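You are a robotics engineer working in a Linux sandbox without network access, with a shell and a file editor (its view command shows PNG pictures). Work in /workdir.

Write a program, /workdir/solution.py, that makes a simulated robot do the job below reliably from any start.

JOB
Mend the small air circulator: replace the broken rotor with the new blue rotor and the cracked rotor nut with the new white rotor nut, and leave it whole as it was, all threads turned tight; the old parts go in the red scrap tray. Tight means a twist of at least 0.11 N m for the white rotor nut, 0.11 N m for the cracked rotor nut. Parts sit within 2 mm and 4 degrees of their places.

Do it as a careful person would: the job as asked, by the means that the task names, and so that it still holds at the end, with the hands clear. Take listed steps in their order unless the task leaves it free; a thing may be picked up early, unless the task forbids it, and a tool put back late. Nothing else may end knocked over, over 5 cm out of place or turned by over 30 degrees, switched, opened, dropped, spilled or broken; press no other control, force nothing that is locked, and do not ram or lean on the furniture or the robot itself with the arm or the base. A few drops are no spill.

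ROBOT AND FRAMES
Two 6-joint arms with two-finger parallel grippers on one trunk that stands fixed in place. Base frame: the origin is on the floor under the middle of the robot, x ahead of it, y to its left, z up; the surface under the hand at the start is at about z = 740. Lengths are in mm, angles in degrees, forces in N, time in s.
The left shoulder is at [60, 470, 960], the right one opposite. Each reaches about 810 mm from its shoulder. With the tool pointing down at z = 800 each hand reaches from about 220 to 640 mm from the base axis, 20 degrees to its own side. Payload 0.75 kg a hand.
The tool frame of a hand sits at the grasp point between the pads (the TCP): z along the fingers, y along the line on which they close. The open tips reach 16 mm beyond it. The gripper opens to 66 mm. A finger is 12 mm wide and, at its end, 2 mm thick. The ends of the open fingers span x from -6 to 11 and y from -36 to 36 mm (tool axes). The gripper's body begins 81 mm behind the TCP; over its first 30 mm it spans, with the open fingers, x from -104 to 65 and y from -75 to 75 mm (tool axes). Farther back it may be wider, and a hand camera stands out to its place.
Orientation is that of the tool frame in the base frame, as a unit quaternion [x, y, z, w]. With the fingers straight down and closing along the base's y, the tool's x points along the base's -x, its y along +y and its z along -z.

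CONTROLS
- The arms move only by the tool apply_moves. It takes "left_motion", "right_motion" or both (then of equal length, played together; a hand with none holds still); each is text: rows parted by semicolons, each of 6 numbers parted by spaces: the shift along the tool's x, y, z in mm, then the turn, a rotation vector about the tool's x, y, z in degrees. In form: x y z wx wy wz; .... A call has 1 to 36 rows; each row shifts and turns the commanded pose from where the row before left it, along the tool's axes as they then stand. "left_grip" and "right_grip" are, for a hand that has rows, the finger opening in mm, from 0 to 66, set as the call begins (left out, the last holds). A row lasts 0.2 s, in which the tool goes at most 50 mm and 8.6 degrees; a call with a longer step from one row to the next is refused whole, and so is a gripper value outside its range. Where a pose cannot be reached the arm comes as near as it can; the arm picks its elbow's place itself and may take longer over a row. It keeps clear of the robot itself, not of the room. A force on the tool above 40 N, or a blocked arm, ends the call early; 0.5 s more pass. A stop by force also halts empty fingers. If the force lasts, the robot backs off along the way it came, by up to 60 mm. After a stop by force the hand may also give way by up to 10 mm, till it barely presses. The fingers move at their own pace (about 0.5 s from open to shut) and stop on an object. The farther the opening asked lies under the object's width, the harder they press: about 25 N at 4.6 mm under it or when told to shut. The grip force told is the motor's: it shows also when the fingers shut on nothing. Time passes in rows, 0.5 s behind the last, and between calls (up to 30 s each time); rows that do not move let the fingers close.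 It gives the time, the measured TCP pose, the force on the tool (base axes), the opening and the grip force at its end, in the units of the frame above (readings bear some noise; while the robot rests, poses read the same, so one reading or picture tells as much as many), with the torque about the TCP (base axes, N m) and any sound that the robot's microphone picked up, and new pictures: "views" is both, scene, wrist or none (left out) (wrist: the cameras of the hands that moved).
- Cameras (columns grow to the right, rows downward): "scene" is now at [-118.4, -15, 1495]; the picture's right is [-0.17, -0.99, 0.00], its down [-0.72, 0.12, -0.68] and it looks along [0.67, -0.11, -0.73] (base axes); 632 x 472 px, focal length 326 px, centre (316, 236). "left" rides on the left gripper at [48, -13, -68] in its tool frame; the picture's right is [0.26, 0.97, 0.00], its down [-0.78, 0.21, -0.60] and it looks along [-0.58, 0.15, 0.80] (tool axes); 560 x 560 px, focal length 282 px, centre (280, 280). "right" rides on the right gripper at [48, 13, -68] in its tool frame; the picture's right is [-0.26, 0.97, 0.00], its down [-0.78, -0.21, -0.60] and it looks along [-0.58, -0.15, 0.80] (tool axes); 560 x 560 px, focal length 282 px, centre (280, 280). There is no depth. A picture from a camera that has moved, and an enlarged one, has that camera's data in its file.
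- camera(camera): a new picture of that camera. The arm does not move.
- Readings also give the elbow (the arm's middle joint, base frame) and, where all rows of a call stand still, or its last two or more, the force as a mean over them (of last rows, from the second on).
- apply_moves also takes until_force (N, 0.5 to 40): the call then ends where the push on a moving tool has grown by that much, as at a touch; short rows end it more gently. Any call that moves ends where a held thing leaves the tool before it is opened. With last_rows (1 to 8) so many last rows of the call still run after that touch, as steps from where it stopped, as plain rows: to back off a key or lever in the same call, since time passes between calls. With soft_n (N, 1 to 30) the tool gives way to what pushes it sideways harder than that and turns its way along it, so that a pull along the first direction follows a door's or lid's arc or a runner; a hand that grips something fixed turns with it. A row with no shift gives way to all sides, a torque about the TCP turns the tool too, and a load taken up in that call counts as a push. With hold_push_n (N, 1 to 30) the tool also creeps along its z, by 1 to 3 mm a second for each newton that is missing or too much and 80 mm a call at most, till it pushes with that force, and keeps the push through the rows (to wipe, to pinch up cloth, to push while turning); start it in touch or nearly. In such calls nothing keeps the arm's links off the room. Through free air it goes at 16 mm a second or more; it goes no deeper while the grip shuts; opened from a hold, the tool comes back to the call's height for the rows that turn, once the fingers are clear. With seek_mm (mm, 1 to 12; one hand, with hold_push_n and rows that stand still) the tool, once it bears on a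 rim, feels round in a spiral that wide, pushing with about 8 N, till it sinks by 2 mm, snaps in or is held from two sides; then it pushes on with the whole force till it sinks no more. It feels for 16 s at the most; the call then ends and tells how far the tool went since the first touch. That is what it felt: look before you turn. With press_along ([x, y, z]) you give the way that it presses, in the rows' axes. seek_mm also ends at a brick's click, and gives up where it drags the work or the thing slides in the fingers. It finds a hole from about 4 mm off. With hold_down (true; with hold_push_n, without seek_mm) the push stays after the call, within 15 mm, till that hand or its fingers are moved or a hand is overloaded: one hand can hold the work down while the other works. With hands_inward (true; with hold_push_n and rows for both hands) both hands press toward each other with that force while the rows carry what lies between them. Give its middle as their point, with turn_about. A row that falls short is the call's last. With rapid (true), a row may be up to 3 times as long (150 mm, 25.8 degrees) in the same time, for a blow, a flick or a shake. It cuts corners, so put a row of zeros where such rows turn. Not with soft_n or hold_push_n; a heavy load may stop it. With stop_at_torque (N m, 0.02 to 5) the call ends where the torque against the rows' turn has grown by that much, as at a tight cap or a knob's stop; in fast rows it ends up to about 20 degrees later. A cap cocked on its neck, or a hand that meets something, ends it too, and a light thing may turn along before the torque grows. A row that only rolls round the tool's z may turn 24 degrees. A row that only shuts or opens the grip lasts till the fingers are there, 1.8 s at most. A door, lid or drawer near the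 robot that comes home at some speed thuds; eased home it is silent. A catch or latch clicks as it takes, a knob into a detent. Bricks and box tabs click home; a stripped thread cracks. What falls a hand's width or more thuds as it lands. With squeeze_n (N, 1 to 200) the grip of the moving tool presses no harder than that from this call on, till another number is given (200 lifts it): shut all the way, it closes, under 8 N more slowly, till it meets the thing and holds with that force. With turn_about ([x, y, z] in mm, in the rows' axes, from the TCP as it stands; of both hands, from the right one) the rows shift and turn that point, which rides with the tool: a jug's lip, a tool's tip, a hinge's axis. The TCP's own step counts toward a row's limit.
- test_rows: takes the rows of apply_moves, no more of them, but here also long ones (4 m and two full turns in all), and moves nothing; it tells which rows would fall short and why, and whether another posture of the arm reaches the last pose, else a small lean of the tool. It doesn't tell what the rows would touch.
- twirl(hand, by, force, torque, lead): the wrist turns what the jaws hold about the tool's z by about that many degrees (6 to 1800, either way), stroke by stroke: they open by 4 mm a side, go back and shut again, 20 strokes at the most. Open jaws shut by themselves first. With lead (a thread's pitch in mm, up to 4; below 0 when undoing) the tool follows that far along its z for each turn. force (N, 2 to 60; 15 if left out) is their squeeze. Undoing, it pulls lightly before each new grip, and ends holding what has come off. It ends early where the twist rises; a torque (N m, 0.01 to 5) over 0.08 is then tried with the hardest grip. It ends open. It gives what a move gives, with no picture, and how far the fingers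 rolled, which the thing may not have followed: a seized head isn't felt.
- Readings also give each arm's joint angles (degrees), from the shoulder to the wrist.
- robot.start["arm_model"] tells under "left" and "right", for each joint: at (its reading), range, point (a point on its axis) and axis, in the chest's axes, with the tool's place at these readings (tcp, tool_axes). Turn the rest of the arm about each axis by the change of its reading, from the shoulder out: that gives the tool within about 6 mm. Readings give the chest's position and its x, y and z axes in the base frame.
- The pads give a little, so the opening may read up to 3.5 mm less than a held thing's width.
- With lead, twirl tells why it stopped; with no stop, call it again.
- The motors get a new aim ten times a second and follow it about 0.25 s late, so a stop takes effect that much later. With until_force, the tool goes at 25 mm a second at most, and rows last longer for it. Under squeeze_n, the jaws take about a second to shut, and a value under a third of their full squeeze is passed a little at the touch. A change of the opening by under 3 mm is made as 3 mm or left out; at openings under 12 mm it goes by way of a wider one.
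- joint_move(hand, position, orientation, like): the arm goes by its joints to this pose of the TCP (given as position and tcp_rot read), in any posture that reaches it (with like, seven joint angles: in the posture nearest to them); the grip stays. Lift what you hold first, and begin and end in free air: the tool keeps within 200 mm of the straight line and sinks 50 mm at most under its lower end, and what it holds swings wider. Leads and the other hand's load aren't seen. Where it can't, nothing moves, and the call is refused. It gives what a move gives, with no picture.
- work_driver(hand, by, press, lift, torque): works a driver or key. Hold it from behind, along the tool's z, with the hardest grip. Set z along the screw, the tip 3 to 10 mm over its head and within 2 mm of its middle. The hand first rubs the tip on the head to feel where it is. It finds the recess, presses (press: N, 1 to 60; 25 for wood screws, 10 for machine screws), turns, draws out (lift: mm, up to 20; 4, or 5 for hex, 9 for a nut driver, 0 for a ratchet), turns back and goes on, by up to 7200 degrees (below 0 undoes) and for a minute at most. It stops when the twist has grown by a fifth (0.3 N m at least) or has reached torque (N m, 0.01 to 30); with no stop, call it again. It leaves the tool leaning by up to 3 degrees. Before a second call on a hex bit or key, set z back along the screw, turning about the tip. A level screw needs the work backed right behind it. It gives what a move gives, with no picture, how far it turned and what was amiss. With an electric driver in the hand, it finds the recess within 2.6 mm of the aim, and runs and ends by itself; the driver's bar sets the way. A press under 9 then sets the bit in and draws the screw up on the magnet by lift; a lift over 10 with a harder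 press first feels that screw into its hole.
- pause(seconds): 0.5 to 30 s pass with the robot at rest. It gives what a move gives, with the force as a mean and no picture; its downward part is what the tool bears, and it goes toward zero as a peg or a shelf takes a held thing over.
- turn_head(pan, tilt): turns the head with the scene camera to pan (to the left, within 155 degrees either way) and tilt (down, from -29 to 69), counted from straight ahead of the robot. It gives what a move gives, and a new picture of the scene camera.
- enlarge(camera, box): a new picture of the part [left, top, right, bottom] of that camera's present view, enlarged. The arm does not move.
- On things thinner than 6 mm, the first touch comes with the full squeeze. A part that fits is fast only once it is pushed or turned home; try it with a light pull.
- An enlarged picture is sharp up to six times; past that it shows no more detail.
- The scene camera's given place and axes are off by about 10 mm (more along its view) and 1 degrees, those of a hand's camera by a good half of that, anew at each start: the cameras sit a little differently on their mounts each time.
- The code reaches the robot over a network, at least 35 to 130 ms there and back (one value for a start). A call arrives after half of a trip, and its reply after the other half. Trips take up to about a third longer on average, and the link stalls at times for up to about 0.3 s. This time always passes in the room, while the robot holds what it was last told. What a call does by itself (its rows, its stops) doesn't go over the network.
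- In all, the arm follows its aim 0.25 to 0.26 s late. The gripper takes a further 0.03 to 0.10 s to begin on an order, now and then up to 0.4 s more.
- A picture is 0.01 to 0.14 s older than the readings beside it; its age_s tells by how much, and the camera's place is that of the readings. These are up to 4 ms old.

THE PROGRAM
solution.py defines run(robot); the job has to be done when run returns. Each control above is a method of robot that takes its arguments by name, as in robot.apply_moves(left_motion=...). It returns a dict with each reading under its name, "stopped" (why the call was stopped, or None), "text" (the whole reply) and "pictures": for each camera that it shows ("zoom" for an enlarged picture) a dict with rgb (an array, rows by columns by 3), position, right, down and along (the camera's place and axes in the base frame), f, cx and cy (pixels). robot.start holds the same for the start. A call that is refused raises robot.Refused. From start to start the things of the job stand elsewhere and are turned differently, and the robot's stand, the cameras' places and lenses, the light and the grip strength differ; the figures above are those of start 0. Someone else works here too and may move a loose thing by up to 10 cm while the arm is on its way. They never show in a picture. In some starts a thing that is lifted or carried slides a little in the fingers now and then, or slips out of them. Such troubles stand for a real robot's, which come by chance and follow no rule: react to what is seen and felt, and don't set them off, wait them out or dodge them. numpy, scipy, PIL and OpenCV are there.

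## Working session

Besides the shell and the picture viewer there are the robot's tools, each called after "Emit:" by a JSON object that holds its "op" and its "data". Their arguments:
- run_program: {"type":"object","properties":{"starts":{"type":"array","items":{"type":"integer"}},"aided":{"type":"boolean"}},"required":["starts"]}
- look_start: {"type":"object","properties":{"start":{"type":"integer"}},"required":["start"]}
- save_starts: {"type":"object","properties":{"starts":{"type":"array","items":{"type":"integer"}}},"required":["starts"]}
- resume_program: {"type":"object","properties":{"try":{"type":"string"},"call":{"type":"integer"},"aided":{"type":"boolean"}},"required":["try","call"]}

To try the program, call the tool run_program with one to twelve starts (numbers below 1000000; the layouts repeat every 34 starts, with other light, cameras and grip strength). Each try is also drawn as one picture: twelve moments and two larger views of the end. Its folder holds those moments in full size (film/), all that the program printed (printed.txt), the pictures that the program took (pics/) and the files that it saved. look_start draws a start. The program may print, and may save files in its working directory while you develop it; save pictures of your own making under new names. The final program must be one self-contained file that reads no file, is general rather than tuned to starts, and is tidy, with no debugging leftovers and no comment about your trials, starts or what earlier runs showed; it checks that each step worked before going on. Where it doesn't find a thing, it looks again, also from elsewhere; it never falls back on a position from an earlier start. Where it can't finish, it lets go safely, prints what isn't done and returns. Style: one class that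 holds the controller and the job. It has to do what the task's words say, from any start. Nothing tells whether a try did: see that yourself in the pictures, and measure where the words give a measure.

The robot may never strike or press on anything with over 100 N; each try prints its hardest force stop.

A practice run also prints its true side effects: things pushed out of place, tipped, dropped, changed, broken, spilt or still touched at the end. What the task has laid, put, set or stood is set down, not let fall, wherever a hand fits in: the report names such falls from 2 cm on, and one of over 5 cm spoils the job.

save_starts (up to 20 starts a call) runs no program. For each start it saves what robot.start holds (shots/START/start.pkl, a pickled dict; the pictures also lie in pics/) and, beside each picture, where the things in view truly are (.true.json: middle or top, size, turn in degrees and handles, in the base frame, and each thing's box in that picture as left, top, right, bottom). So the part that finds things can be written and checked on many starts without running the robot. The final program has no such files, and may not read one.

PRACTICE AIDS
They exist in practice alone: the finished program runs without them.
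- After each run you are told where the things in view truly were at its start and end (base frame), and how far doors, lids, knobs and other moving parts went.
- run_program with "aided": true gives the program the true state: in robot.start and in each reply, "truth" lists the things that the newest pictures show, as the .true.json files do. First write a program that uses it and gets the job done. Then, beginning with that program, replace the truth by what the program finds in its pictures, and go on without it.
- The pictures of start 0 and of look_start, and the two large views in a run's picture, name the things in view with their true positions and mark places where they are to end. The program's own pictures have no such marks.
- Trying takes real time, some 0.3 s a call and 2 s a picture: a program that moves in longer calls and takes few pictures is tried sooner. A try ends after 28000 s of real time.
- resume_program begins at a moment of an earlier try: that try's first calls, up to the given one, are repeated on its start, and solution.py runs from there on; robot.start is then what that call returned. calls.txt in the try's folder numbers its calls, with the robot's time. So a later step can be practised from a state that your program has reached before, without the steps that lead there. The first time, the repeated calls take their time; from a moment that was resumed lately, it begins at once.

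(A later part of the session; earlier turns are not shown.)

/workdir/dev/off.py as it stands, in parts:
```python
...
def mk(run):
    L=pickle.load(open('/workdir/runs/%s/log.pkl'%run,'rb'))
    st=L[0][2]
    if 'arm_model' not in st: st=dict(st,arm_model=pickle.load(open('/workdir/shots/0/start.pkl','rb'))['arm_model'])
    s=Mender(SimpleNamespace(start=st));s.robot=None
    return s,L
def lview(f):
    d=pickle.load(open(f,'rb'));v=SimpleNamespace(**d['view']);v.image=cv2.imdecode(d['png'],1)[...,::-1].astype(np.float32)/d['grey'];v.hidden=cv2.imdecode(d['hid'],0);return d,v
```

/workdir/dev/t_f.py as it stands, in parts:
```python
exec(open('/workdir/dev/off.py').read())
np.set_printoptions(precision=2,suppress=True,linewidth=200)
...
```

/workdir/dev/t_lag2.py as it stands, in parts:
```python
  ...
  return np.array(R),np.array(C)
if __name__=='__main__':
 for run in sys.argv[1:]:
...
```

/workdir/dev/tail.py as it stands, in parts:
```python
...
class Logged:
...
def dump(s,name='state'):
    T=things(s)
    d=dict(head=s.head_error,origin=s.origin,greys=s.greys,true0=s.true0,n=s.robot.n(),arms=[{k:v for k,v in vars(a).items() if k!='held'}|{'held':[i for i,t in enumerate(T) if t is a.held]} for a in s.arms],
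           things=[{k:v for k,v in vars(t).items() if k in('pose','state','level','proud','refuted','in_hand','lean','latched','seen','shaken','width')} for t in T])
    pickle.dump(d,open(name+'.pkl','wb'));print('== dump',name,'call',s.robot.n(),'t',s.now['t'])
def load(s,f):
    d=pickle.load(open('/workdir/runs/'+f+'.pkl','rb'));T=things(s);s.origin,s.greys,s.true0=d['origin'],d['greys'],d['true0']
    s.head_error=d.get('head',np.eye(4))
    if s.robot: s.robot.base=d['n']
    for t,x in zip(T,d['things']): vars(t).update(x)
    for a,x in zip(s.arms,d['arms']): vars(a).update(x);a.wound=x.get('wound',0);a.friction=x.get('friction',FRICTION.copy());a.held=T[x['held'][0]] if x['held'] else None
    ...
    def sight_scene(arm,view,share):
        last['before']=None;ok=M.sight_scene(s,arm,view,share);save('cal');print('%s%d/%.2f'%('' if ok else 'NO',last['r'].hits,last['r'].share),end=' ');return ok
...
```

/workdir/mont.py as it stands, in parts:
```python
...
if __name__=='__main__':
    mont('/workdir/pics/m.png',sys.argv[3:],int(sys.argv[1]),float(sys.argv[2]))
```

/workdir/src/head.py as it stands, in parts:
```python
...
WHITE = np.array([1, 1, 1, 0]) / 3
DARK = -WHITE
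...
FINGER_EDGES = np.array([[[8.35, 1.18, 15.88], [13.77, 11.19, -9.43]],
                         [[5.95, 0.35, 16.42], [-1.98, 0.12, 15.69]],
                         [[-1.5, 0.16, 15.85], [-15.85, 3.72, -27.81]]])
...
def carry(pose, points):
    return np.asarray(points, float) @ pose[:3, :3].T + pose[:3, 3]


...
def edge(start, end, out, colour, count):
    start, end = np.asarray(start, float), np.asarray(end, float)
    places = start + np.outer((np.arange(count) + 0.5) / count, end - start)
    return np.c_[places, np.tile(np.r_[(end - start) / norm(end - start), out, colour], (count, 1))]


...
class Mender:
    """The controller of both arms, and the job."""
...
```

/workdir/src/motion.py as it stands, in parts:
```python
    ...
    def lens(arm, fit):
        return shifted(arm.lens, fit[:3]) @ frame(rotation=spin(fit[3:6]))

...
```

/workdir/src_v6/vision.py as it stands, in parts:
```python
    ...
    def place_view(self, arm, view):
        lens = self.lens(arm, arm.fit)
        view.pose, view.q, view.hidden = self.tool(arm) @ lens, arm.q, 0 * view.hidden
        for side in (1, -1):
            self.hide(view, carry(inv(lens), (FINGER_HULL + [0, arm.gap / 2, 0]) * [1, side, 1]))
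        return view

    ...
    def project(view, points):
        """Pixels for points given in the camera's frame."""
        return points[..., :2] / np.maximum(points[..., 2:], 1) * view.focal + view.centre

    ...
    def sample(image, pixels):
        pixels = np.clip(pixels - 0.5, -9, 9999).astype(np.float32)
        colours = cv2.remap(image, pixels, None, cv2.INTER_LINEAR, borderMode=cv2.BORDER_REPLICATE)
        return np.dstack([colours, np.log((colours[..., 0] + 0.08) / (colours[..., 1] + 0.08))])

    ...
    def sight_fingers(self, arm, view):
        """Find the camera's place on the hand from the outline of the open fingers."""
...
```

```bash
cd /workdir && sed -n 420,900p src/job.py
```

```text
        self.release(arm, "fitted", rotor.seat[2])
        self.check_seat(rotor)

    def check_seat(self, part):
        """Look from above the fan whether the part sits right down in its place."""
        self.survey()
        part.shaken = not self.sight(self.right, part, 4) or norm(part.pose[:3, 3] - self.seat_of(part)) > 2.5
        if part.shaken:
            raise Setback("the %s isn't seen sitting in its place" % part.name)

    def fit_nut(self):
        if self.new_nut.state != "fitted":
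            self.start_nut()
        self.screw_on()
        self.check_seat(self.new_nut)

    def start_nut(self):
        arm, nut = self.right, self.new_nut
        self.bring_within_reach(arm, nut, self.seat_of(nut), range(0, 21, 5))
        heading = self.carry_to(arm, nut, self.seat_of(nut))
        self.insert(arm, heading)
        foot = nut.in_hand[:3, 3]
        axis = frame(carry(self.tool(arm), foot))
        self.move(arm, axis @ upright(0, -30) @ inv(axis) @ self.tool(arm), free=False, wound=self.winding(arm, foot, 3))
        if not self.holds_fast(arm):
            raise Setback("the white nut doesn't take the thread")
        nut.proud = THREAD_LENGTH
        self.release(arm, "fitted", nut.seat[2])

    def fit_guard(self):
        """The guard in the hand hides the fan, so the fan is measured first."""
        arm, guard = self.right, self.guard
        if arm.held is guard:
            self.set_down(arm, frame(GUARD_REST), None)
        self.survey()
        self.carry_to(arm, guard, self.seat_of(guard))
        self.land_guard()
        self.relax(arm)
        self.release(arm, "fitted", guard.seat[2])
        self.check_seat(guard)

    def fasten_guard(self):
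        for _ in range(2):
            for pin in self.pins[::-1]:
                if not pin.latched:
                    self.press_pin(pin)
            self.turn_fan_back()

    def press_pin(self, pin):
        """Press the pin with the shut fingertips till its catch is heard, or it bears more than any catch would."""
        arm, top, tip = self.right, self.seat_of(pin) + 24.5 * UP, np.array([3.0, 0, 16])
        plan = self.need(arm, pin, [self.seat_of(pin)])
        pose = aim(top, plan.headings[0], plan.lean) @ frame(-tip)
        self.travel(arm, self.raised(arm, pose, pose[2, 3] + 14), grip=pin.width + 14)
        self.confirm(arm, self.fan)
        if not self.sight(arm, pin, 4):
            raise Setback("the guard pin isn't seen standing in its lug")
        self.set_grip(arm, 0)
        self.settle(arm, tip, pin.pose[:3, 3] + 30 * UP, 1, 5)
        for force in (8, 16, 26):
            if not pin.latched:
                height = self.lower(arm, tip, top[2] - 4, force)
                pin.latched = pin.latched or force > 20 and self.now["right_wrist_force"][2] > 15 and height < top[2] + 2
        self.relax(arm)
        self.rise(arm, 20)
        if not pin.latched:
            raise Setback("the guard pin doesn't snap home")

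    def check_all(self):
        """Look once more at the closed fan and the tray, and bring the hands clear."""
        for part, offset in self.scrap_places():
            if part.state != "scrapped":
                self.scrap(part, offset)
        self.check_seat(self.guard)
        self.park(self.right)
        self.check_tray([self.old_nut, self.old_rotor])

    def scrap_places(self):
        return [(self.old_nut, [-75, 0, TRAY_FLOOR]), (self.old_rotor, [30, 0, TRAY_FLOOR])]

    def steps(self):
        return [("finding the fan and the parts", self.prepare),
                ("taking off the guard", self.lay_guard_aside),
                *[("putting the %s in the tray" % part.name, partial(self.scrap, part, offset))
                  for part, offset in self.scrap_places()],
                ("fitting the blue rotor", self.fit_rotor),
                ("screwing the white nut on tight", self.fit_nut),
                ("fitting the guard", self.fit_guard),
                ("pressing the guard pins home", self.fasten_guard),
                ("checking the work", self.check_all)]

    # ------------------------------------------------------------------ the job

    def withdraw(self):
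        """Stop pressing and bring both hands clear of the work."""
        for arm in self.arms:
            if self.tool(arm)[2, 3] < 150:
                self.relax(arm)
                if not arm.held and arm.gap > 5:
                    self.set_grip(arm, min(arm.gap + 5, 66))
                self.rise(arm, 40)
        for arm in self.arms:
            self.park(arm)

    def recover(self):
        """After a setback, draw back and see whether the fan still stands where it did."""
        self.withdraw()
        if self.right.views:
            before = self.fan.pose
            if self.locate(self.overview(), self.rim, 110) and norm((self.fan.pose - before)[:2, 3]) < 8:
                self.fan.pose = before
                self.follow_fan()
            if not self.right.held:
                self.survey()

    def attempt(self, name, step):
        for tries in range(6):
            try:
                if tries:
                    self.recover()
                step()
                return True
            except (Setback, ValueError, cv2.error) as setback:
                print("While %s: %s." % (name, setback))
        return False

    def give_up(self):
        """Set down whatever is in the hands, and bring them clear."""
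        with suppress(Setback):
            self.withdraw()
        for arm in self.arms:
            with suppress(Setback):
                if arm.held is self.guard:
                    self.set_down(arm, frame(GUARD_REST), None)
                elif arm.held:
                    self.set_aside(arm, arm.held, [arm])
            with suppress(Setback):
                self.park(arm)

    def run(self):
        steps = self.steps()
        for k, (name, step) in enumerate(steps):
            if not self.attempt(name, step):
                self.give_up()
                print("Not done: %s." % "; ".join(name for name, _ in steps[k:]))
                return
        print("The air circulator is mended.")
```

```bash
cd /workdir && cat mk.sh sum.sh f.sh && cat dev/tail.py dev/res.py dev/y2.py dev/p5.py dev/p4.py dev/off.py dev/sub.py
```

```text
#!/bin/bash
# mk.sh experiment : build a development solution.py
cd /workdir; cat src/head.py src/motion.py src/vision.py src/parts.py $(ls src/job.py 2>/dev/null) dev/tail.py dev/res.py dev/$1.py > solution.py; python3 -m py_compile solution.py
#!/bin/bash
# sum.sh batch : one line per trouble
for d in /workdir/runs/$1_*; do echo "=== ${d##*/} $(grep '^##' $d/out.txt | tail -1) $(grep '^== dump' $d/out.txt | tail -1 | cut -d' ' -f3-)"; awk '/^##/{k=$2} /^While|STOP|GAVE|Error|LOSE|NOLOC|NOHOLD|thud|crack[^e]/{print "  ["k"]",$0}' $d/out.txt | sed 's/  */ /g; s/\[ /[/g' | cut -c1-${2:-150} | head -${3:-14}; done
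#!/bin/bash
# f.sh run from to [width]
echo "=== $1"; sed 's/lag \[[^]]*\]//; s/  */ /g; s/\[ /[/g; s/\(\.[0-9]\)[0-9]\{5,\}/\1/g' /workdir/runs/$1/out.txt | awk "/^## $2 /{p=1} /^## $3 /{p=0} p" | cut -c1-${4:-170}

import pickle, sys, time, traceback, os
np.set_printoptions(precision=1,suppress=True,linewidth=200)
class Logged:
    def __init__(self, robot):
        self._r=robot; self.start=robot.start; self.Refused=robot.Refused
        self.log=[('start',{},self._strip(robot.start),None)]; self.tag=None; self.base=0
    def _strip(self,r):
        d=dict(r)
        if d.get('pictures'): d['pictures']={c:{k:v for k,v in p.items() if k!='rgb'} for c,p in d['pictures'].items()}
        return d
    def n(self): return self.base+len(self.log)-1
    def __getattr__(self,n):
        f=getattr(self._r,n)
        def g(**k):
            r=f(**k); self.log.append((n,k,self._strip(r),self.tag))
            if r.get('stopped'): print('  STOP',self.n(),n,r['stopped'][:110])
            snd=[l for l in r.get('text','').split('\n') if 'sound' in l.lower() or 'heard' in l.lower()]
            if snd: print('  SOUND',self.n(),r.get('heard'))
            return r
        return g
    def save(self): pickle.dump(self.log,open('log.pkl','wb'))
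def things(s): return [s.fan,s.tray,*s.parts]
def dump(s,name='state'):
    T=things(s)
    d=dict(head=s.head_error,origin=s.origin,greys=s.greys,true0=s.true0,n=s.robot.n(),arms=[{k:v for k,v in vars(a).items() if k!='held'}|{'held':[i for i,t in enumerate(T) if t is a.held]} for a in s.arms],
           things=[{k:v for k,v in vars(t).items() if k in('pose','state','level','proud','refuted','in_hand','lean','latched','seen','shaken','width')} for t in T])
    pickle.dump(d,open(name+'.pkl','wb'));print('== dump',name,'call',s.robot.n(),'t',s.now['t'])
def load(s,f):
    d=pickle.load(open('/workdir/runs/'+f+'.pkl','rb'));T=things(s);s.origin,s.greys,s.true0=d['origin'],d['greys'],d['true0']
    s.head_error=d.get('head',np.eye(4))
    if s.robot: s.robot.base=d['n']
    for t,x in zip(T,d['things']): vars(t).update(x)
    for a,x in zip(s.arms,d['arms']): vars(a).update(x);a.wound=x.get('wound',0);a.friction=x.get('friction',FRICTION.copy());a.held=T[x['held'][0]] if x['held'] else None
TN={'guard':'front guard',"fan's rim":'small fan body','fan':'small fan body','scrap tray':'red scrap tray'}
def truth(s,name,near=None):
    L=[(np.r_[t['centre'][:2],t['foot_top_z'][0]]-s.true0,t['yaw'],t['tilt']) for t in s.robot.log[-1][2].get('truth',[]) if t['name']==TN.get(name,name) and 'centre' in t]
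    if near is not None: L=sorted(L,key=lambda x:norm(x[0]-near))[:1]
    return ' '.join('%s y%d t%d'%(p.round().astype(int).tolist(),y+90,t) for p,y,t in L)
def tr(s,*names):
    s.call('camera',camera='scene');return ' | '.join(n+' '+truth(s,n) for n in names)
def ps(P): return '%s y%.1f t%.1f'%(P[:3,3],turn_of(P),np.degrees(np.arccos(min(1,P[2,2]))))
def st(s,a,p=np.zeros(3)):
    return '%d pt %s lag %s F %s Mz %.2f gap %.1f'%(s.robot.n(),carry(s.tool(a),p),a.command-s.aim_for(a,a.q),np.array(s.now[a.name+'_wrist_force']),s.now[a.name+'_ft_torque'][2],a.gap)
def spy(s,verbose=True):
    last={};M=Mender
    def match(view,relative,shape,*a,**k):
        r=M.match(s,view,relative,shape,*a,**k);last.update(r=r,view=view,shape=shape,rs=last.get('rs',[])[-3:]+[r]);return r
    def show():
        r=last['r'];return 'h%d s%.2f o%.0f'%(r.hits,r.share,r.odds)
    def save(tag):
        v,r=last['view'],last['r'];im=np.clip(v.image*s.greys[v.camera],0,255)[...,::-1].astype(np.uint8).copy()
        for u in s.project(v,carry(r.pose,last['shape'](inv(r.pose)[:3,3])[:,:3])):
            if abs(u).max()<2000: cv2.circle(im,(int(u[0]),int(u[1])),1,(0,255,0) if s.shown(v,u) else (0,0,255),-1)
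        cv2.imwrite('o_%03d_%s.jpg'%(s.robot.n(),tag.replace(' ','_')),im)
        raw=np.clip(v.image*s.greys[v.camera],0,255)[...,::-1].round().astype(np.uint8)
        pickle.dump(dict(view={k:x for k,x in vars(v).items() if k not in('image','hidden')},png=cv2.imencode('.png',raw)[1],hid=cv2.imencode('.png',v.hidden)[1],grey=s.greys[v.camera],tag=tag,pose=r.pose,before=last.get('before')),open('o_%03d.pkl'%s.robot.n(),'wb'))
    def locate(view,thing,span):
        last['before']=dict(pose=thing.pose,level=thing.level,span=span,states=[p.state for p in s.parts])
        ok=M.locate(s,view,thing,span)
        save(thing.name)
        print('  ',s.robot.n(),'loc' if ok else 'NOLOC',thing.name,show(),ps(view.pose@last['r'].pose),'T',truth(s,thing.name,(s.fan if thing is s.rim else thing).pose[:3,3]));return ok
    def measure_hold(arm):
        p=arm.held;b=p.in_hand;last['before']=dict(in_hand=b,lens=s.lens(arm,arm.fit),states=[p.state for p in s.parts]);ok=M.measure_hold(s,arm);save('held '+p.name)
        print('  ',s.robot.n(),'hold' if ok else 'NOHOLD',p.name,show(),'d',step_of(p.in_hand@inv(b))[3:],p.in_hand[:3,3]-b[:3,3],ps(s.tool(arm)@p.in_hand),'T',truth(s,p.name,(s.tool(arm)@p.in_hand)[:3,3]));return ok
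    def sight_scene(arm,view,share):
        last['before']=None;ok=M.sight_scene(s,arm,view,share);save('cal');print('%s%d/%.2f'%('' if ok else 'NO',last['r'].hits,last['r'].share),end=' ');return ok
    def search(t):
        M.search(s,t);print('   search',t.name,ps(t.pose),'T',truth(s,t.name))
    def plan(arm,part,places,leans=range(0,51,5)):
        return M.plan(s,arm,part,places,leans)
    def approach(arm,part,heading,lean,roll=0):
        print('  ',s.robot.n(),'approach',arm.name,part.name,'hd %.0f lean %d roll %d'%(heading,lean,roll));M.approach(s,arm,part,heading,lean,roll)
    def shut_on(arm,part):
        try: M.shut_on(s,arm,part)
        finally:
            if part.state!='fitted' or 'nut' not in part.name or VERBOSE: print('   shut',st(s,arm,s.pinch(part)))
    def creep(arm,point,goal,push=0,sticky=1):
        r=M.creep(s,arm,point,goal,push,sticky)
        if sys._getframe(2).f_code.co_name=='pins_enter': lows.append(str(s.pin_tips().ravel()))
        elif sys._getframe(1).f_code.co_name=='descend': lows.append('%.1f/%.1f'%(carry(s.tool(arm),point)[2],s.now[arm.name+'_wrist_force'][2]))
        elif sys._getframe(1).f_code.co_name!='settle': print('  ',s.robot.n(),'creep',goal,push,'err',carry(s.tool(arm),point)-goal,'Fz',s.now[arm.name+'_wrist_force'][2])
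        else: errs.append(carry(s.tool(arm),point)-goal)
        return r
    errs=[];lows=[]
    def lower(arm,point,level,force,way=UP):
        lows.clear();a=carry(s.tool(arm),point);r=M.lower(s,arm,point,level,force,way)
        print('  ',s.robot.n(),'lower',a,'to %.1f/%d:'%(level,force),*lows,carry(s.tool(arm),point)[:2]);return r
    def settle(arm,point,goal,slack=.6,tries=10):
        errs.clear();e0=carry(s.tool(arm),point)-goal;r=M.settle(s,arm,point,goal,slack,tries)
        if slack<.6: print('   settle',e0,len(errs),*errs[-2:],'fr',(arm.friction*100).astype(int))
        return r
    def twist(nut,end,push=0,pace=21):
        start=-s.right.q[5];r=M.twist(s,nut,end,push,pace)
        if s.right.gap<30 and abs(end-start)<12 and s.now['right_ft_torque'][2]<np.median(s.twists+[.08])+.1: print('%.2f'%s.now['right_ft_torque'][2],end=' ')
        elif s.right.gap<30 or nut is s.guard and not s.right.held: print('   tw',s.robot.n(),'%.0f'%(end-start),'p%.1f'%nut.proud,carry(s.tool(s.right),s.pinch(nut))-nut.pose[:3,3],'Mz',s.now['right_ft_torque'][2],'j6 %.2f'%((s.right.command-s.right.q)[5]),tr(s,nut.name,'fan') if VERBOSE and 'white' in nut.name else '')
        return r
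    def let_go(part):
        M.let_go(s,part)
        if part in s.pins: print('   letgo',st(s,s.right,s.pinch(part)),tr(s,'fan','guard','guard pin'))
    def tint_map(view,t,centre,span):
        r=M.tint_map(s,view,t,centre,span)
        if span<200: print('   tint',t.name,'%.2f'%r[0].max(),r[1].reshape(-1,3)[r[0].argmax()],'T',truth(s,t.name))
        return r
    def pins_enter(foot,mouth):
        lows.clear();r=M.pins_enter(s,foot,mouth);print('  ',s.robot.n(),'enter',r,len(lows),*lows[-3:]);return r
    def lose(arm):
        print('   LOSE',arm.held.name,ps(s.tool(arm)@arm.held.in_hand));M.lose(s,arm)
    for f in (pins_enter,tint_map,let_go,lose,match,locate,measure_hold,sight_scene,search,approach,shut_on,creep,twist,settle,lower): setattr(s,f.__name__,f)
VERBOSE=False
def go(s,first=0,last=99):
    for k,(name,step) in list(enumerate(s.steps()))[first:last]:
        print('##',k,name)
        def noisy():
            try: step()
            except Setback as e:
                print('  SETBACK',s.robot.n(),[(p.name,p.state,ps(p.pose),truth(s,p.name)) for p in s.parts if p.state=='missing' or p.name in str(e) and 'slipped' in str(e)]);raise
        if not s.attempt(name,noisy): print('GAVE UP');return
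        dump(s,'s%02d'%(k+1))
    for a in s.arms: s.park(a)
def run(robot):
    r=Logged(robot); out=sys.stdout; sys.stdout=open('out.txt','w',buffering=1); t0=time.time()
    try:
        s=Mender(r);spy(s);s.true0=np.array([[*t['centre'][:2],749] for t in s.now.get('truth',[]) if t['name']=='small fan body']+[[0,0,749]])[0]
        main(s)
    except Exception: traceback.print_exc(file=sys.stdout)
    finally: print('real time',round(time.time()-t0),'cpu',round(time.process_time()));r.save(); sys.stdout.close(); sys.stdout=out
import glob
def resume(s):
    """find the dump that matches this moment"""
    if s.now['t']<1: return 0
    L=[]
    for f in sorted(glob.glob('/workdir/runs/*/s[01]*.pkl'))[::-1]:
        d=pickle.load(open(f,'rb'));L.append((abs(d['arms'][1]['q']-s.right.q).max()+abs(d['arms'][0]['q']-s.left.q).max(),len(L),f))
    e,_,f=min(L);print('resumed',f[14:],e)
    if e>2: raise Exception('no dump')
    load(s,f[14:-4]);return int(f[-6:-4])
def main(s):
    go(s,resume(s),LAST)
LAST=99;VERBOSE=False
def pz(s):
    s.call('camera',camera='right')
    T=s.robot.log[-1][2].get('truth',[])
    P=sorted([t for t in T if t['name']=='guard pin' and 'centre' in t],key=lambda t:t['centre'][1]);s.tilt=max(t['tilt'] for t in P)
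    return '%d%s e%s'%(s.robot.n(),[(int(t['centre'][2]-749-112),t['tilt']) for t in P],s.pin_tips().ravel())
def main(s):
    arm,guard=s.right,s.guard
    if not resume(s):
        s.park(s.left);s.park(s.right);s.find_fan();s.calibrate(s.right,RIGHT_OUTLOOKS);print()
        print('## 1');s.attempt('off',s.lay_guard_aside);dump(s,'s02')
    old=s.pins_enter
    def pe(*a):
        r=old(*a);print('TT',r,pz(s));return r
    s.pins_enter=pe
    for j in range(4):
      s.survey();s.carry_to(arm,guard,s.seat_of(guard))
      for k in range(2):
        try: s.land_guard()
        except Setback as e: print('SETBACK',e)
        s.relax(arm);print('TRIAL',pz(s),'fan',truth(s,'fan'))
        if s.tilt>30: return
        if k<1 or j<3: s.rise(arm,25)
      if j<3: s.set_down(arm,frame(GUARD_REST),None)
    s.release(arm,'fitted',94);s.survey();s.fasten_guard();s.park(arm)
def main(s):
    arm,guard=s.right,s.guard;np.set_printoptions(precision=1)
    s.park(s.left);s.park(arm);s.find_fan()
    E=np.eye(6);foot=np.array([0,0,45.])
    pose=s.raised(arm,aim(0,0),200)
    for name,rows,rest,opt in (('j2',1,2,{}),('j2',8,2,{}),('j2',1,0,{}),('z',1,2,{}),('z',8,2,{}),('j2',1,2,dict(until_force=30)),('j2',1,2,dict(rapid=True)),('j2',1,0,dict(soft_n=30)),('j2',8,0,dict(rapid=True))):
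        s.travel(arm,s.raised(arm,pose,215));s.move(arm,pose);P=[];az=s.azimuth(arm,0*UP);sl=s.slant(arm,foot) if name=='j2' else UP
        if name=='j2': s.play(arm,[s.aim_for(arm,arm.q)+E[1]*.55]*3)
        p0=carry(s.tool(arm),foot)
        for k in range(16):
            c=arm.command+E[1]*.1 if name=='j2' else s.inverse(arm,shifted(s.forward(arm,arm.command),-.9*UP),arm.command)
            s.play(arm,list(np.linspace(arm.command,c,rows+1)[1:])+[c]*rest,**opt)
            d=carry(s.tool(arm),foot)-p0;P.append(np.r_[(spin(-az*UP)@(d-sl*d[2]))[:2],d[2]])
        P=np.array(P);print('EXP',name,rows,rest,opt,'q3 %d'%arm.q[2],'sd r %.2f t %.2f dz %.2f'%(P[:,0].std(),P[:,1].std(),np.diff(P[:,2]).std()),'\nEXP   r',(P[:,0]*10).round().astype(int),'dz',(-np.diff(P[:,2])*10).round().astype(int))
"""offline helpers"""
import sys,pickle,glob,subprocess,numpy as np,cv2
sys.path.insert(0,'/workdir')
src=''.join(open('/workdir/src/%s.py'%n).read() for n in('head','motion','vision','parts','job'))+open('/workdir/dev/tail.py').read()
exec(src)
def mk(run):
    L=pickle.load(open('/workdir/runs/%s/log.pkl'%run,'rb'))
    st=L[0][2]
    if 'arm_model' not in st: st=dict(st,arm_model=pickle.load(open('/workdir/shots/0/start.pkl','rb'))['arm_model'])
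    s=Mender(SimpleNamespace(start=st));s.robot=None
    return s,L
def lview(f):
    d=pickle.load(open(f,'rb'));v=SimpleNamespace(**d['view']);v.image=cv2.imdecode(d['png'],1)[...,::-1].astype(np.float32)/d['grey'];v.hidden=cv2.imdecode(d['hid'],0);return d,v
def sub(p,*pairs):
    p='/workdir/src/%s.py'%p if '/' not in p else p
    t=open(p).read()
    for a,b in zip(pairs[::2],pairs[1::2]):
        assert t.count(a)==1,(p,t.count(a),a)
        t=t.replace(a,b)
    open(p,'w').write(t)
def cut(p,a,b,new):
    p='/workdir/src/%s.py'%p if '/' not in p else p
    t=open(p).read();i=t.index(a);j=t.index(b,i);open(p,'w').write(t[:i]+new+t[j:])
```

```bash
cd /workdir && ls runs/069_start20 | head -40; head -20 runs/069_start20/out.txt | cut -c1-250; ls dev; grep -h -A1 '^## 0' runs/06*/out.txt | grep -v '^##' | grep -v '^--' | cut -c1-160 | head -30; for d in runs/06[3-9]*; do head -1 $d/out.txt | grep -v resumed | cut -c1-140 | sed "s|^|${d##*/} |"; done
```

```text
calls.txt
film
film.png
log.pkl
o_009.pkl
o_009_cal.jpg
o_012.pkl
o_012_cal.jpg
o_016.pkl
o_016_cal.jpg
o_019.pkl
o_019_cal.jpg
o_023.pkl
o_023_cal.jpg
o_026.pkl
o_026_cal.jpg
o_030.pkl
o_030_cal.jpg
o_035.pkl
o_035_cal.jpg
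o_041.pkl
o_041_cal.jpg
out.txt
pics
printed.txt
solution.py
213/0.92 NO115/0.55 216/0.87 83/0.86 NO75/1.00 NO63/0.61 NO8/0.11 NO42/0.33 NO4/0.04 NO95/0.46 NO75/1.00 63/0.61 NO8/0.11 NO39/0.30 NO5/0.05 Traceback (most recent call last):
  File "solution.py", line 1838, in run
    main(s)
    ~~~~^^^
  File "solution.py", line 1859, in main
    s.park(s.left);s.park(s.right);s.find_fan();s.calibrate(s.right,RIGHT_OUTLOOKS);print()
                                                ~~~~~~~~~~~^^^^^^^^^^^^^^^^^^^^^^^^
  File "solution.py", line 844, in calibrate
    raise Setback("the %s hand's camera doesn't see the fan as expected" % arm.name)
<run_path>.Setback: the right hand's camera doesn't see the fan as expected
real time 48 cpu 2
a1.py
a2.py
a3.py
a4.py
a5.py
a6.py
a7.py
ba.pkl
ba.py
ba2.pkl
ba2.py
base.py
core0.py
drift.py
e1.py
e2.py
e3.py
e4.py
e5.py
e6.py
fan0.pkl
fan0.py
fing.pkl
fing.py
g1.py
geo.py
he.pkl
jl.py
kin.py
lag.py
lags.npy
lagstat.py
lay.py
logger.py
off.py
p1.py
p2.py
p3.py
p4.py
p5.py
pinrel.py
rep.py
res.py
s1.py
s1A.py
s1B.py
stops.py
sub.py
t.py
t_f.py
t_head.py
t_lag.py
t_lag2.py
t_land.py
t_land2.py
t_p4.py
t_plan.py
t_search.py
t_survey.py
t_tint.py
tail.py
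tau.py
tl.py
vis0.py
w1.py
w2.py
w3.py
w4.py
w5.py
wr.npy
wr.py
x1.py
x2.py
x3.py
x4.py
x5.py
x6.py
x7.py
x8.py
y1.py
y2.py
y3.py
z1.py
219/0.95 168/0.82 165/0.79 85/0.87 77/1.00 NO70/0.60 78/1.00 128/1.00 91/1.00 70/0.60 169/0.82 319/0.86 123/0.86 NO59/0.43 NO59/0.43    search white rotor nut [
197/0.92 194/0.83 335/0.94 119/0.94 94/0.97 NO77/0.64 98/1.00 130/0.99 103/1.00 75/0.62 231/0.88 334/0.91 NO67/0.68 NO43/0.32 67/0.68 NO46/0.34    search white 
208/0.93 173/0.82 273/0.90 85/0.88 77/1.00 NO65/0.62 70/1.00 128/1.00 112/1.00 64/0.62 186/0.82 335/0.91 122/0.86 NO54/0.42 NO54/0.42    search white rotor nut 
186/0.88 180/0.80 321/0.93 115/0.92 86/0.91 NO61/0.62 78/1.00 128/0.98 94/1.00 61/0.62 200/0.83 325/0.86 NO76/0.70 NO72/0.42 76/0.70 NO72/0.42    search white r
192/0.95 188/0.81 318/0.94 98/0.94 88/1.00 NO62/0.64 89/0.99 128/0.98 89/1.00 61/0.63 188/0.82 309/0.86 NO71/0.72 NO66/0.41 71/0.72 NO65/0.40    search white ro
203/0.92 174/0.84 195/0.84 89/0.90 78/0.99 NO72/0.66 80/1.00 128/1.00 117/1.00 72/0.66 210/0.89 328/0.90 109/0.82 NO53/0.42 NO53/0.42    search white rotor nut 
063_start1 221/0.96 168/0.83 162/0.79 85/0.88 76/1.00 NO70/0.61 79/1.00 128/1.00 89/1.00 71/0.62 
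063_start30 188/0.89 182/0.80 325/0.93 113/0.90 87/0.92 NO61/0.61 82/1.00 128/0.98 94/1.00 60/0.60 
063_start4 192/0.96 188/0.82 325/0.95 96/0.93 87/1.00 NO58/0.61 87/0.99 129/0.99 88/1.00 58/0.61 
063_start7 200/0.90 176/0.85 195/0.84 90/0.91 78/0.99 NO69/0.63 80/1.00 128/1.00 117/1.00 67/0.61 
064_start17 197/0.92 192/0.82 340/0.94 115/0.92 93/0.97 NO72/0.60 97/1.00 128/0.98 105/1.00 73/0.60 
064_start20 206/0.94 174/0.83 260/0.90 84/0.88 77/1.00 NO69/0.66 72/1.00 128/1.00 111/1.00 68/0.65 
064_start26 185/0.93 165/0.80 187/0.84 82/0.91 81/0.96 NO68/0.66 73/1.00 128/1.00 90/1.00 69/0.67 
064_start9 173/0.88 160/0.81 284/0.93 84/0.90 76/0.97 NO62/0.61 68/1.00 128/1.00 77/1.00 62/0.61 
065_start17 195/0.91 193/0.82 339/0.94 116/0.92 90/0.95 NO76/0.62 97/1.00 128/0.98 105/1.00 75/0.61 
065_start20 205/0.93 173/0.82 263/0.90 87/0.87 77/1.00 NO66/0.63 71/1.00 128/1.00 112/1.00 66/0.63 
065_start26 181/0.93 167/0.81 195/0.87 87/0.95 79/0.96 NO68/0.67 74/0.99 128/1.00 91/1.00 69/0.68 
065_start9 174/0.89 162/0.81 286/0.93 85/0.92 75/0.97 NO63/0.62 67/1.00 128/1.00 76/1.00 62/0.61 
069_start17 195/0.91 195/0.83 337/0.94 115/0.92 90/0.96 NO75/0.61 97/1.00 128/0.98 103/1.00 75/0.61 
069_start20 213/0.92 NO115/0.55 216/0.87 83/0.86 NO75/1.00 NO63/0.61 NO8/0.11 NO42/0.33 NO4/0.04 NO95/0.46 NO75/1.00 63/0.61 NO8/0.11 NO39/0.30 NO5/0.05
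069_start26 183/0.93 166/0.81 193/0.87 85/0.92 78/0.95 NO68/0.67 71/1.00 128/1.00 92/1.00 69/0.68 
069_start9 173/0.88 160/0.80 286/0.92 83/0.91 77/0.99 NO65/0.65 68/1.00 128/1.00 78/1.00 65/0.65 
```

```bash
cd /workdir && cat > dev/t_cal.py <<'E'
exec(open('/workdir/dev/off.py').read())
def replay(run,name='right',verbose=True):
    s,L=mk(run);arm=getattr(s,name)
    # origin: rebuild from a dump if any, else from the views
    D=sorted(glob.glob('/workdir/runs/%s/s0*.pkl'%run))
    if D: s.origin=pickle.load(open(D[0],'rb'))['origin']
    else: s.origin=pickle.load(open(sorted(glob.glob('/workdir/runs/*_%s/s0*.pkl'%run.split('_')[1]))[-1],'rb'))['origin']
    return s,L
if __name__=='__main__':
  for run in sys.argv[1:]:
    s,L=replay(run);arm=s.right
    print(run,[ (i,e[0],e[1].get('camera')) for i,e in enumerate(L[:45]) if e[0] in('camera','enlarge')])
    print(sorted(os.listdir('/workdir/runs/%s/pics'%run))[:24])
E
python3 dev/t_cal.py 069_start20 065_start20
```

```text
069_start20 [(6, 'enlarge', 'scene'), (9, 'camera', 'right'), (12, 'camera', 'right'), (16, 'camera', 'right'), (19, 'enlarge', 'right'), (23, 'enlarge', 'right'), (26, 'enlarge', 'right'), (30, 'enlarge', 'right'), (35, 'enlarge', 'right'), (41, 'enlarge', 'right')]
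['000_left.json', '000_left.png', '000_right.json', '000_right.png', '000_scene.json', '000_scene.png', '006_scene.json', '006_scene.png', '007_zoom.json', '007_zoom.png', '011_right.json', '011_right.png', '015_right.json', '015_right.png', '020_right.json', '020_right.png', '024_zoom.json', '024_zoom.png', '029_zoom.json', '029_zoom.png', '033_zoom.json', '033_zoom.png', '038_zoom.json', '038_zoom.png']
065_start20 [(6, 'enlarge', 'scene'), (9, 'camera', 'right'), (12, 'camera', 'right'), (16, 'camera', 'right'), (19, 'enlarge', 'right'), (23, 'enlarge', 'right'), (26, 'enlarge', 'right'), (30, 'enlarge', 'right'), (35, 'enlarge', 'right'), (41, 'enlarge', 'right')]Traceback (most recent call last):
  File "/workdir/dev/t_cal.py", line 13, in <module>
    print(sorted(os.listdir('/workdir/runs/%s/pics'%run))[:24])
                 ~~~~~~~~~~^^^^^^^^^^^^^^^^^^^^^^^^^^^^^
FileNotFoundError: [Errno 2] No such file or directory: '/workdir/runs/065_start20/pics'
```

```bash
cd /workdir && cat > dev/t_cal.py <<'E'
exec(open('/workdir/dev/off.py').read())
def replay(run,name='right',verbose=True):
    s,L=mk(run);arm=getattr(s,name)
    D=sorted(glob.glob('/workdir/runs/%s/s0*.pkl'%run))
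    if D: s.origin=pickle.load(open(D[0],'rb'))['origin']
    else: s.origin=pickle.load(open(sorted(glob.glob('/workdir/runs/*_%s/s0*.pkl'%run.split('_')[1]))[-1],'rb'))['origin']
    V=[lview(f) for f in sorted(glob.glob('/workdir/runs/%s/o_0[0-6]?.pkl'%run))]
    V=[v for d,v in V if d['tag']=='cal' and v.camera==name]
    return s,arm,V
if __name__=='__main__':
  for run in sys.argv[1:]:
    s,arm,V=replay(run);print(run,len(V))
    M=Mender;last={}
    def match(*a,**k):
        r=M.match(s,*a,**k);print('     m',r.hits,'%.2f'%r.share,'odds %.1f'%r.odds,'reach',a[4]);return r
    s.match=match
    for v in V:
        arm.q=v.q;arm.gap=66;s.place_view(arm,v)
        if not arm.views: s.sight_fingers(arm,v);print('fingers',arm.fit)
        print(s.sight_scene(arm,v,.72),arm.fit)
E
python3 dev/t_cal.py 069_start20 065_start20
```

```text
069_start20 9
     m 96 0.86 odds 5.9 reach 60
     m 96 0.86 odds 5.9 reach 35
     m 95 0.85 odds 1.2 reach 15
fingers [ 0.6 -5.8  2.6 -0.2  1.1 -0.7  0.   0.   0.   0.   0.   0.   0.   0.   0.   0.   0.   0. ]
     m 213 0.92 odds 0.8 reach 12.0
True [ 0.5 -5.8  2.6 -0.2  1.  -0.7  0.2 -0.1 -0.  -1.6  1.6  0.3 -8.7 10.8  2.7 -0.2 -0.3  0.2]
     m 113 0.54 odds 8.7 reach 12.0
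False [ 0.5 -5.8  2.6 -0.2  1.  -0.7  0.2 -0.1 -0.  -1.6  1.6  0.3 -8.7 10.8  2.7 -0.2 -0.3  0.2]
     m 216 0.87 odds 24.4 reach 12.0
True [  1.6  -5.    1.9  -0.    1.   -0.8  -0.6   0.2   1.9  -2.3  -0.9  -0.8 -19.5  25.6  18.1   0.1   0.4  -0.6]
     m 83 0.86 odds 11.7 reach 9.389123084624272
True [ 1.6 -4.2  1.5 -0.1  0.8 -0.9 -0.  -1.1  2.4 -1.5 -0.6  0.2 -7.1 17.4 15.1 -0.9  0.3 -0. ]
     m 75 1.00 odds 32.6 reach 7.4293449471717
False [ 1.6 -4.2  1.5 -0.1  0.8 -0.9 -0.  -1.1  2.4 -1.5 -0.6  0.2 -7.1 17.4 15.1 -0.9  0.3 -0. ]
     m 62 0.60 odds 8.0 reach 5.613331920889465
False [ 1.6 -4.2  1.5 -0.1  0.8 -0.9 -0.  -1.1  2.4 -1.5 -0.6  0.2 -7.1 17.4 15.1 -0.9  0.3 -0. ]
     m 8 0.11 odds 2.8 reach 12.0
False [ 1.6 -4.2  1.5 -0.1  0.8 -0.9 -0.  -1.1  2.4 -1.5 -0.6  0.2 -7.1 17.4 15.1 -0.9  0.3 -0. ]
     m 51 0.40 odds 12.2 reach 12.0
False [ 1.6 -4.2  1.5 -0.1  0.8 -0.9 -0.  -1.1  2.4 -1.5 -0.6  0.2 -7.1 17.4 15.1 -0.9  0.3 -0. ]
     m 4 0.04 odds 1.9 reach 12.0
False [ 1.6 -4.2  1.5 -0.1  0.8 -0.9 -0.  -1.1  2.4 -1.5 -0.6  0.2 -7.1 17.4 15.1 -0.9  0.3 -0. ]
065_start20 9
     m 95 0.85 odds 5.8 reach 60
     m 95 0.85 odds 5.8 reach 35
     m 98 0.88 odds 1.1 reach 15
fingers [ 2.6 -1.1 -4.3 -0.3  0.1  0.1  0.   0.   0.   0.   0.   0.   0.   0.   0.   0.   0.   0. ]
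     m 205 0.93 odds 0.5 reach 12.0
True [ 2.6 -1.1 -4.4 -0.3  0.   0.1  0.3  0.1  0.1 -1.4  1.1 -0.9 -3.1  9.4  0.7 -0.2 -0.1  0.3]
     m 173 0.82 odds 0.4 reach 12.0
True [ 2.8 -0.9 -4.1 -0.5 -0.1  0.   0.2  0.1 -0.2 -1.4  1.6 -1.2 -3.6 10.8 -1.2  0.1 -0.   0.2]
     m 263 0.90 odds 0.2 reach 8.99557803330875
True [ 2.8 -0.9 -4.1 -0.5 -0.   0.1  0.2  0.2 -0.2 -1.4  1.6 -1.2 -3.9 10.9 -1.2  0.  -0.1  0.2]
     m 87 0.87 odds 0.8 reach 5.0
True [ 2.9 -0.8 -4.  -0.6 -0.1  0.1  0.2  0.  -0.2 -1.4  1.7 -1.2 -3.2 10.2 -1.1 -0.1  0.   0.2]
     m 77 1.00 odds 0.2 reach 5.0
True [ 2.8 -0.7 -4.  -0.6 -0.1  0.   0.3  0.1 -0.3 -1.4  1.7 -1.1 -2.8  9.5 -1.2 -0.1  0.   0.3]
     m 65 0.62 odds 0.8 reach 5.0
False [ 2.8 -0.7 -4.  -0.6 -0.1  0.   0.3  0.1 -0.3 -1.4  1.7 -1.1 -2.8  9.5 -1.2 -0.1  0.   0.3]
     m 71 1.00 odds 0.3 reach 12.0
True [ 2.8 -0.8 -4.  -0.6 -0.1  0.   0.2  0.1 -0.2 -1.4  1.7 -1.2 -3.5 10.4 -1.1 -0.   0.   0.2]
     m 128 1.00 odds 1.4 reach 5.0
True [ 2.9 -0.7 -3.8 -0.6 -0.1  0.   0.2  0.2 -0.2 -1.4  1.6 -1.1 -3.1  9.8 -0.6  0.  -0.   0.2]
     m 65 0.62 odds 0.6 reach 5.0
False [ 2.9 -0.7 -3.8 -0.6 -0.1  0.   0.2  0.2 -0.2 -1.4  1.6 -1.1 -3.1  9.8 -0.6  0.  -0.   0.2]
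```

```bash
cd /workdir && cat > dev/t_cal2.py <<'E'
__name__='x'
exec(open('/workdir/dev/t_cal.py').read())
s,arm,V=replay('069_start20');v=V[0];R=[]
def match(*a,**k):
    r=Mender.match(s,*a,**k);R.append((r,a[2]));return r
s.match=match;arm.q=v.q;arm.gap=66;s.sight_fingers(arm,v)
ims=[]
for r,sh in (R[0],R[2]):
    im=cv2.resize(np.clip(v.image*130,0,255)[...,::-1].astype(np.uint8),None,fx=2,fy=2,interpolation=cv2.INTER_CUBIC)
    for u in s.project(v,carry(r.pose,sh(0)[:,:3])): cv2.circle(im,(int(2*u[0]),int(2*u[1])),2,(0,255,0),-1)
    ims.append(im[340:900])
cv2.imwrite('pics/m.png',np.vstack(ims))
E
python3 dev/t_cal2.py
```

```text
(no output)
```

View /workdir/pics/m.png

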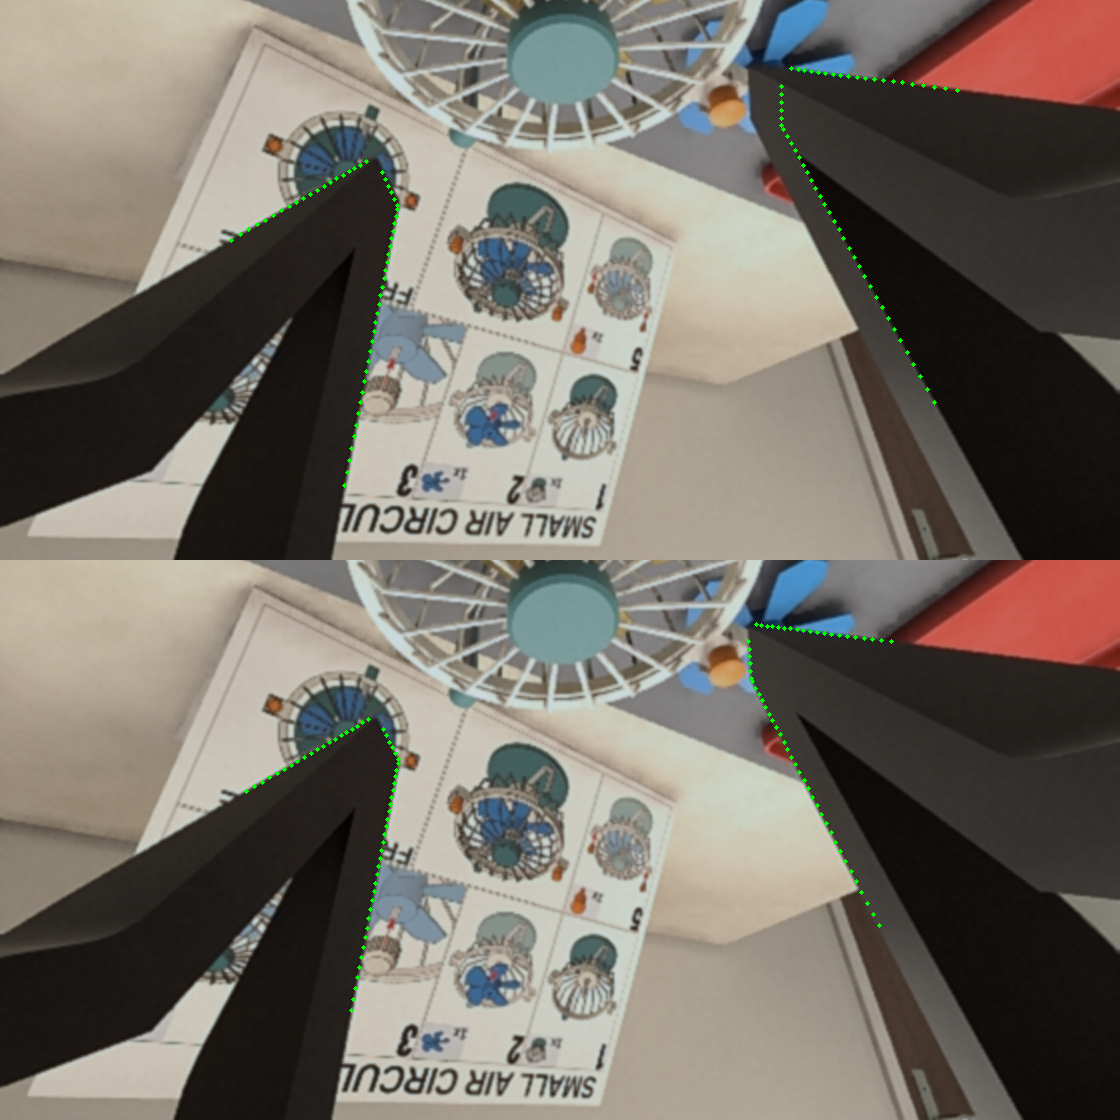

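```bash
cd /workdir && cat > dev/t_cal3.py <<'E'
__name__='x'
exec(open('/workdir/dev/t_cal.py').read())
np.set_printoptions(precision=2)
seen=set();C=[]
for f in sorted(glob.glob('runs/0[4-6]*/s0[12].pkl'))[::-1]:
    run=f.split('/')[1]
    d=pickle.load(open(f,'rb'))
    for k,name in enumerate(('left','right')):
        if (run.split('_')[1],name) in seen or not d['arms'][k]['views']: continue
        try: s,arm,V=replay(run,name)
        except Exception as e: continue
        if len(V)<3: continue
        seen.add((run.split('_')[1],name));C.append((run,name,V[:3],d['arms'][k]['fit']))
pickle.dump([(r,n,[dict(vars(v),image=v.image.astype(np.float16)) for v in V],f) for r,n,V,f in C],open('dev/fing2.pkl','wb'))
print(len(C))
s,_=mk('069_start20')
for run,name,V,fit in C:
    arm=getattr(s,name);v=V[0]
    o=np.vstack([edge(*(ends+[0,33,0])*[1,side,1],np.multiply(out,[1,side,1]),DARK,count) for ends,out,count in zip(FINGER_EDGES,([1,1,0],[0,-1,1],[-1,-1,0]),(20,6,30)) for side in (1,-1)])
    I,O=[s.sample(v.image,s.project(v,carry(inv(s.lens(arm,fit)),o[:,:3]+k*o[:,6:9]))[None])[0]@WHITE for k in(-1,1)]
    print(run,name,np.percentile(I,[10,50,90]),np.percentile(O,[5,20,50]),fit[:6])
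E
python3 dev/t_cal3.py
```

```text
38
069_start9 right [0.29 0.36 0.4 ] [0.95 1.09 1.33] [-10.6   -0.48   2.64  -0.26  -0.22   0.23]
069_start26 right [0.23 0.35 0.46] [0.37 0.62 1.11] [-7.    1.9   5.63 -0.37 -0.3   0.32]
069_start17 right [0.25 0.28 0.48] [0.26 0.7  1.24] [12.3   4.29 -4.73  0.39  0.55 -1.2 ]
065_start20 right [0.26 0.3  0.45] [0.34 0.55 1.09] [ 2.95 -0.72 -3.92 -0.59 -0.08  0.04]
062_start7 left [0.25 0.37 0.41] [0.91 0.96 1.27] [-0.77  6.58 -6.92  0.05  0.01  0.61]
062_start7 right [0.26 0.3  0.39] [0.46 0.66 1.05] [ 1.28 -1.39 -2.29  0.09 -0.12  0.44]
062_start4 left [0.24 0.38 0.44] [0.65 0.91 1.15] [-5.41  2.64  0.27 -0.07 -0.31 -0.28]
062_start4 right [0.29 0.37 0.41] [0.69 1.12 1.49] [-1.95 -0.26 -6.99 -0.06  0.31  0.31]
062_start30 left [0.24 0.3  0.41] [0.66 0.88 1.04] [10.49  2.05 -3.29 -0.49  0.44 -0.05]
062_start30 right [0.29 0.33 0.45] [0.67 1.08 1.29] [ 5.27 -3.28 -9.32  0.08 -0.64 -0.14]
062_start20 left [0.24 0.36 0.47] [0.72 0.97 1.22] [-2.15  4.98  8.38  0.04  0.23  0.18]
062_start17 left [0.22 0.32 0.39] [0.7  0.94 1.18] [-2.53  1.88  9.41 -0.26  0.08  0.09]
062_start1 left [0.26 0.36 0.47] [0.94 1.03 1.3 ] [ 9.87 -0.7  -9.24  0.34  0.57  0.17]
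062_start1 right [0.3  0.35 0.37] [0.54 0.68 0.98] [-3.87 -3.37  9.19 -0.61  0.05  0.6 ]
060_start31 right [0.32 0.33 0.37] [0.44 0.83 1.24] [ -2.37 -11.33  -0.53  -0.33   0.26   0.21]
057_start9 left [0.23 0.36 0.42] [0.7  0.96 1.24] [ 3.64  3.26 -4.6  -0.35 -0.34 -0.37]
057_start5 left [0.25 0.34 0.42] [0.73 0.91 1.32] [ 2.95  2.25  2.35 -0.48  0.68  0.17]
057_start5 right [0.28 0.31 0.36] [0.42 0.55 0.96] [-2.71 -9.68  1.46  0.66  0.34  0.75]
057_start33 left [0.26 0.36 0.42] [0.97 0.99 1.36] [ 2.88  2.27 -9.79  0.03  0.44 -0.59]
057_start33 right [0.28 0.33 0.38] [0.5  0.88 1.03] [-8.16 -5.8   3.4  -0.39  0.19 -0.  ]
057_start28 left [0.26 0.39 0.5 ] [0.67 1.   1.2 ] [-0.17  0.71  3.08 -0.14  0.14  0.44]
057_start28 right [0.32 0.36 0.47] [0.54 0.96 1.18] [  1.37  -2.12 -12.26   0.37  -0.01   0.13]
057_start26 left [0.21 0.42 0.49] [0.6  1.04 1.19] [-11.87   5.43   5.47  -0.07   0.02  -0.18]
057_start22 left [0.25 0.37 0.39] [0.81 0.97 1.31] [-0.03  7.23 -6.98  0.47  0.02  0.16]
057_start22 right [0.29 0.38 0.44] [0.51 0.93 1.34] [-11.73   2.75   4.62  -0.96   0.67   0.24]
057_start11 left [0.22 0.33 0.37] [0.72 0.95 1.19] [-0.27  9.14  1.07 -0.31  0.24  0.22]
057_start11 right [0.28 0.34 0.38] [0.57 1.07 1.28] [-0.08 -1.34 -0.02 -0.07 -0.45  0.09]
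055_start8 left [0.17 0.26 0.49] [0.48 0.5  1.02] [-3.23 -1.84  2.47  0.01 -0.83  0.14]
055_start8 right [0.37 0.4  0.5 ] [0.76 1.07 1.62] [-0.52 -0.39 -4.98  0.3  -0.82 -0.07]
055_start31 left [0.23 0.32 0.37] [0.7  0.94 1.15] [-1.9   4.81  1.64 -0.49  0.07 -0.74]
055_start0 left [0.22 0.37 0.44] [0.65 0.92 1.08] [ 1.24 -1.29 -3.5   0.11  0.04 -0.39]
055_start0 right [0.28 0.31 0.42] [0.56 1.03 1.38] [ 7.14 -3.61 -2.1   0.05 -0.19  0.22]
053_start2 right [0.34 0.36 0.44] [0.56 0.97 1.37] [-3.68 -1.66 -5.13  0.21 -0.22  0.15]
051_start3 right [0.29 0.31 0.41] [0.5  0.6  0.96] [-1.99 -5.59  6.01  0.25  0.16  0.1 ]
051_start14 right [0.26 0.3  0.42] [0.52 1.03 1.48] [ 8.22 -2.37 -6.27  0.3  -0.11  0.03]
049_start2 left [0.24 0.39 0.43] [0.75 0.97 1.2 ] [-3.8   4.   16.8  -0.13  0.55  0.1 ]
041_start12 left [0.18 0.31 0.39] [0.82 0.9  1.08] [-6.42  5.22 13.31  0.04  0.5  -0.58]
041_start12 right [0.25 0.3  0.45] [0.78 1.1  1.51] [ 1.2  -0.58  2.62  0.07 -0.35  0.08]
```

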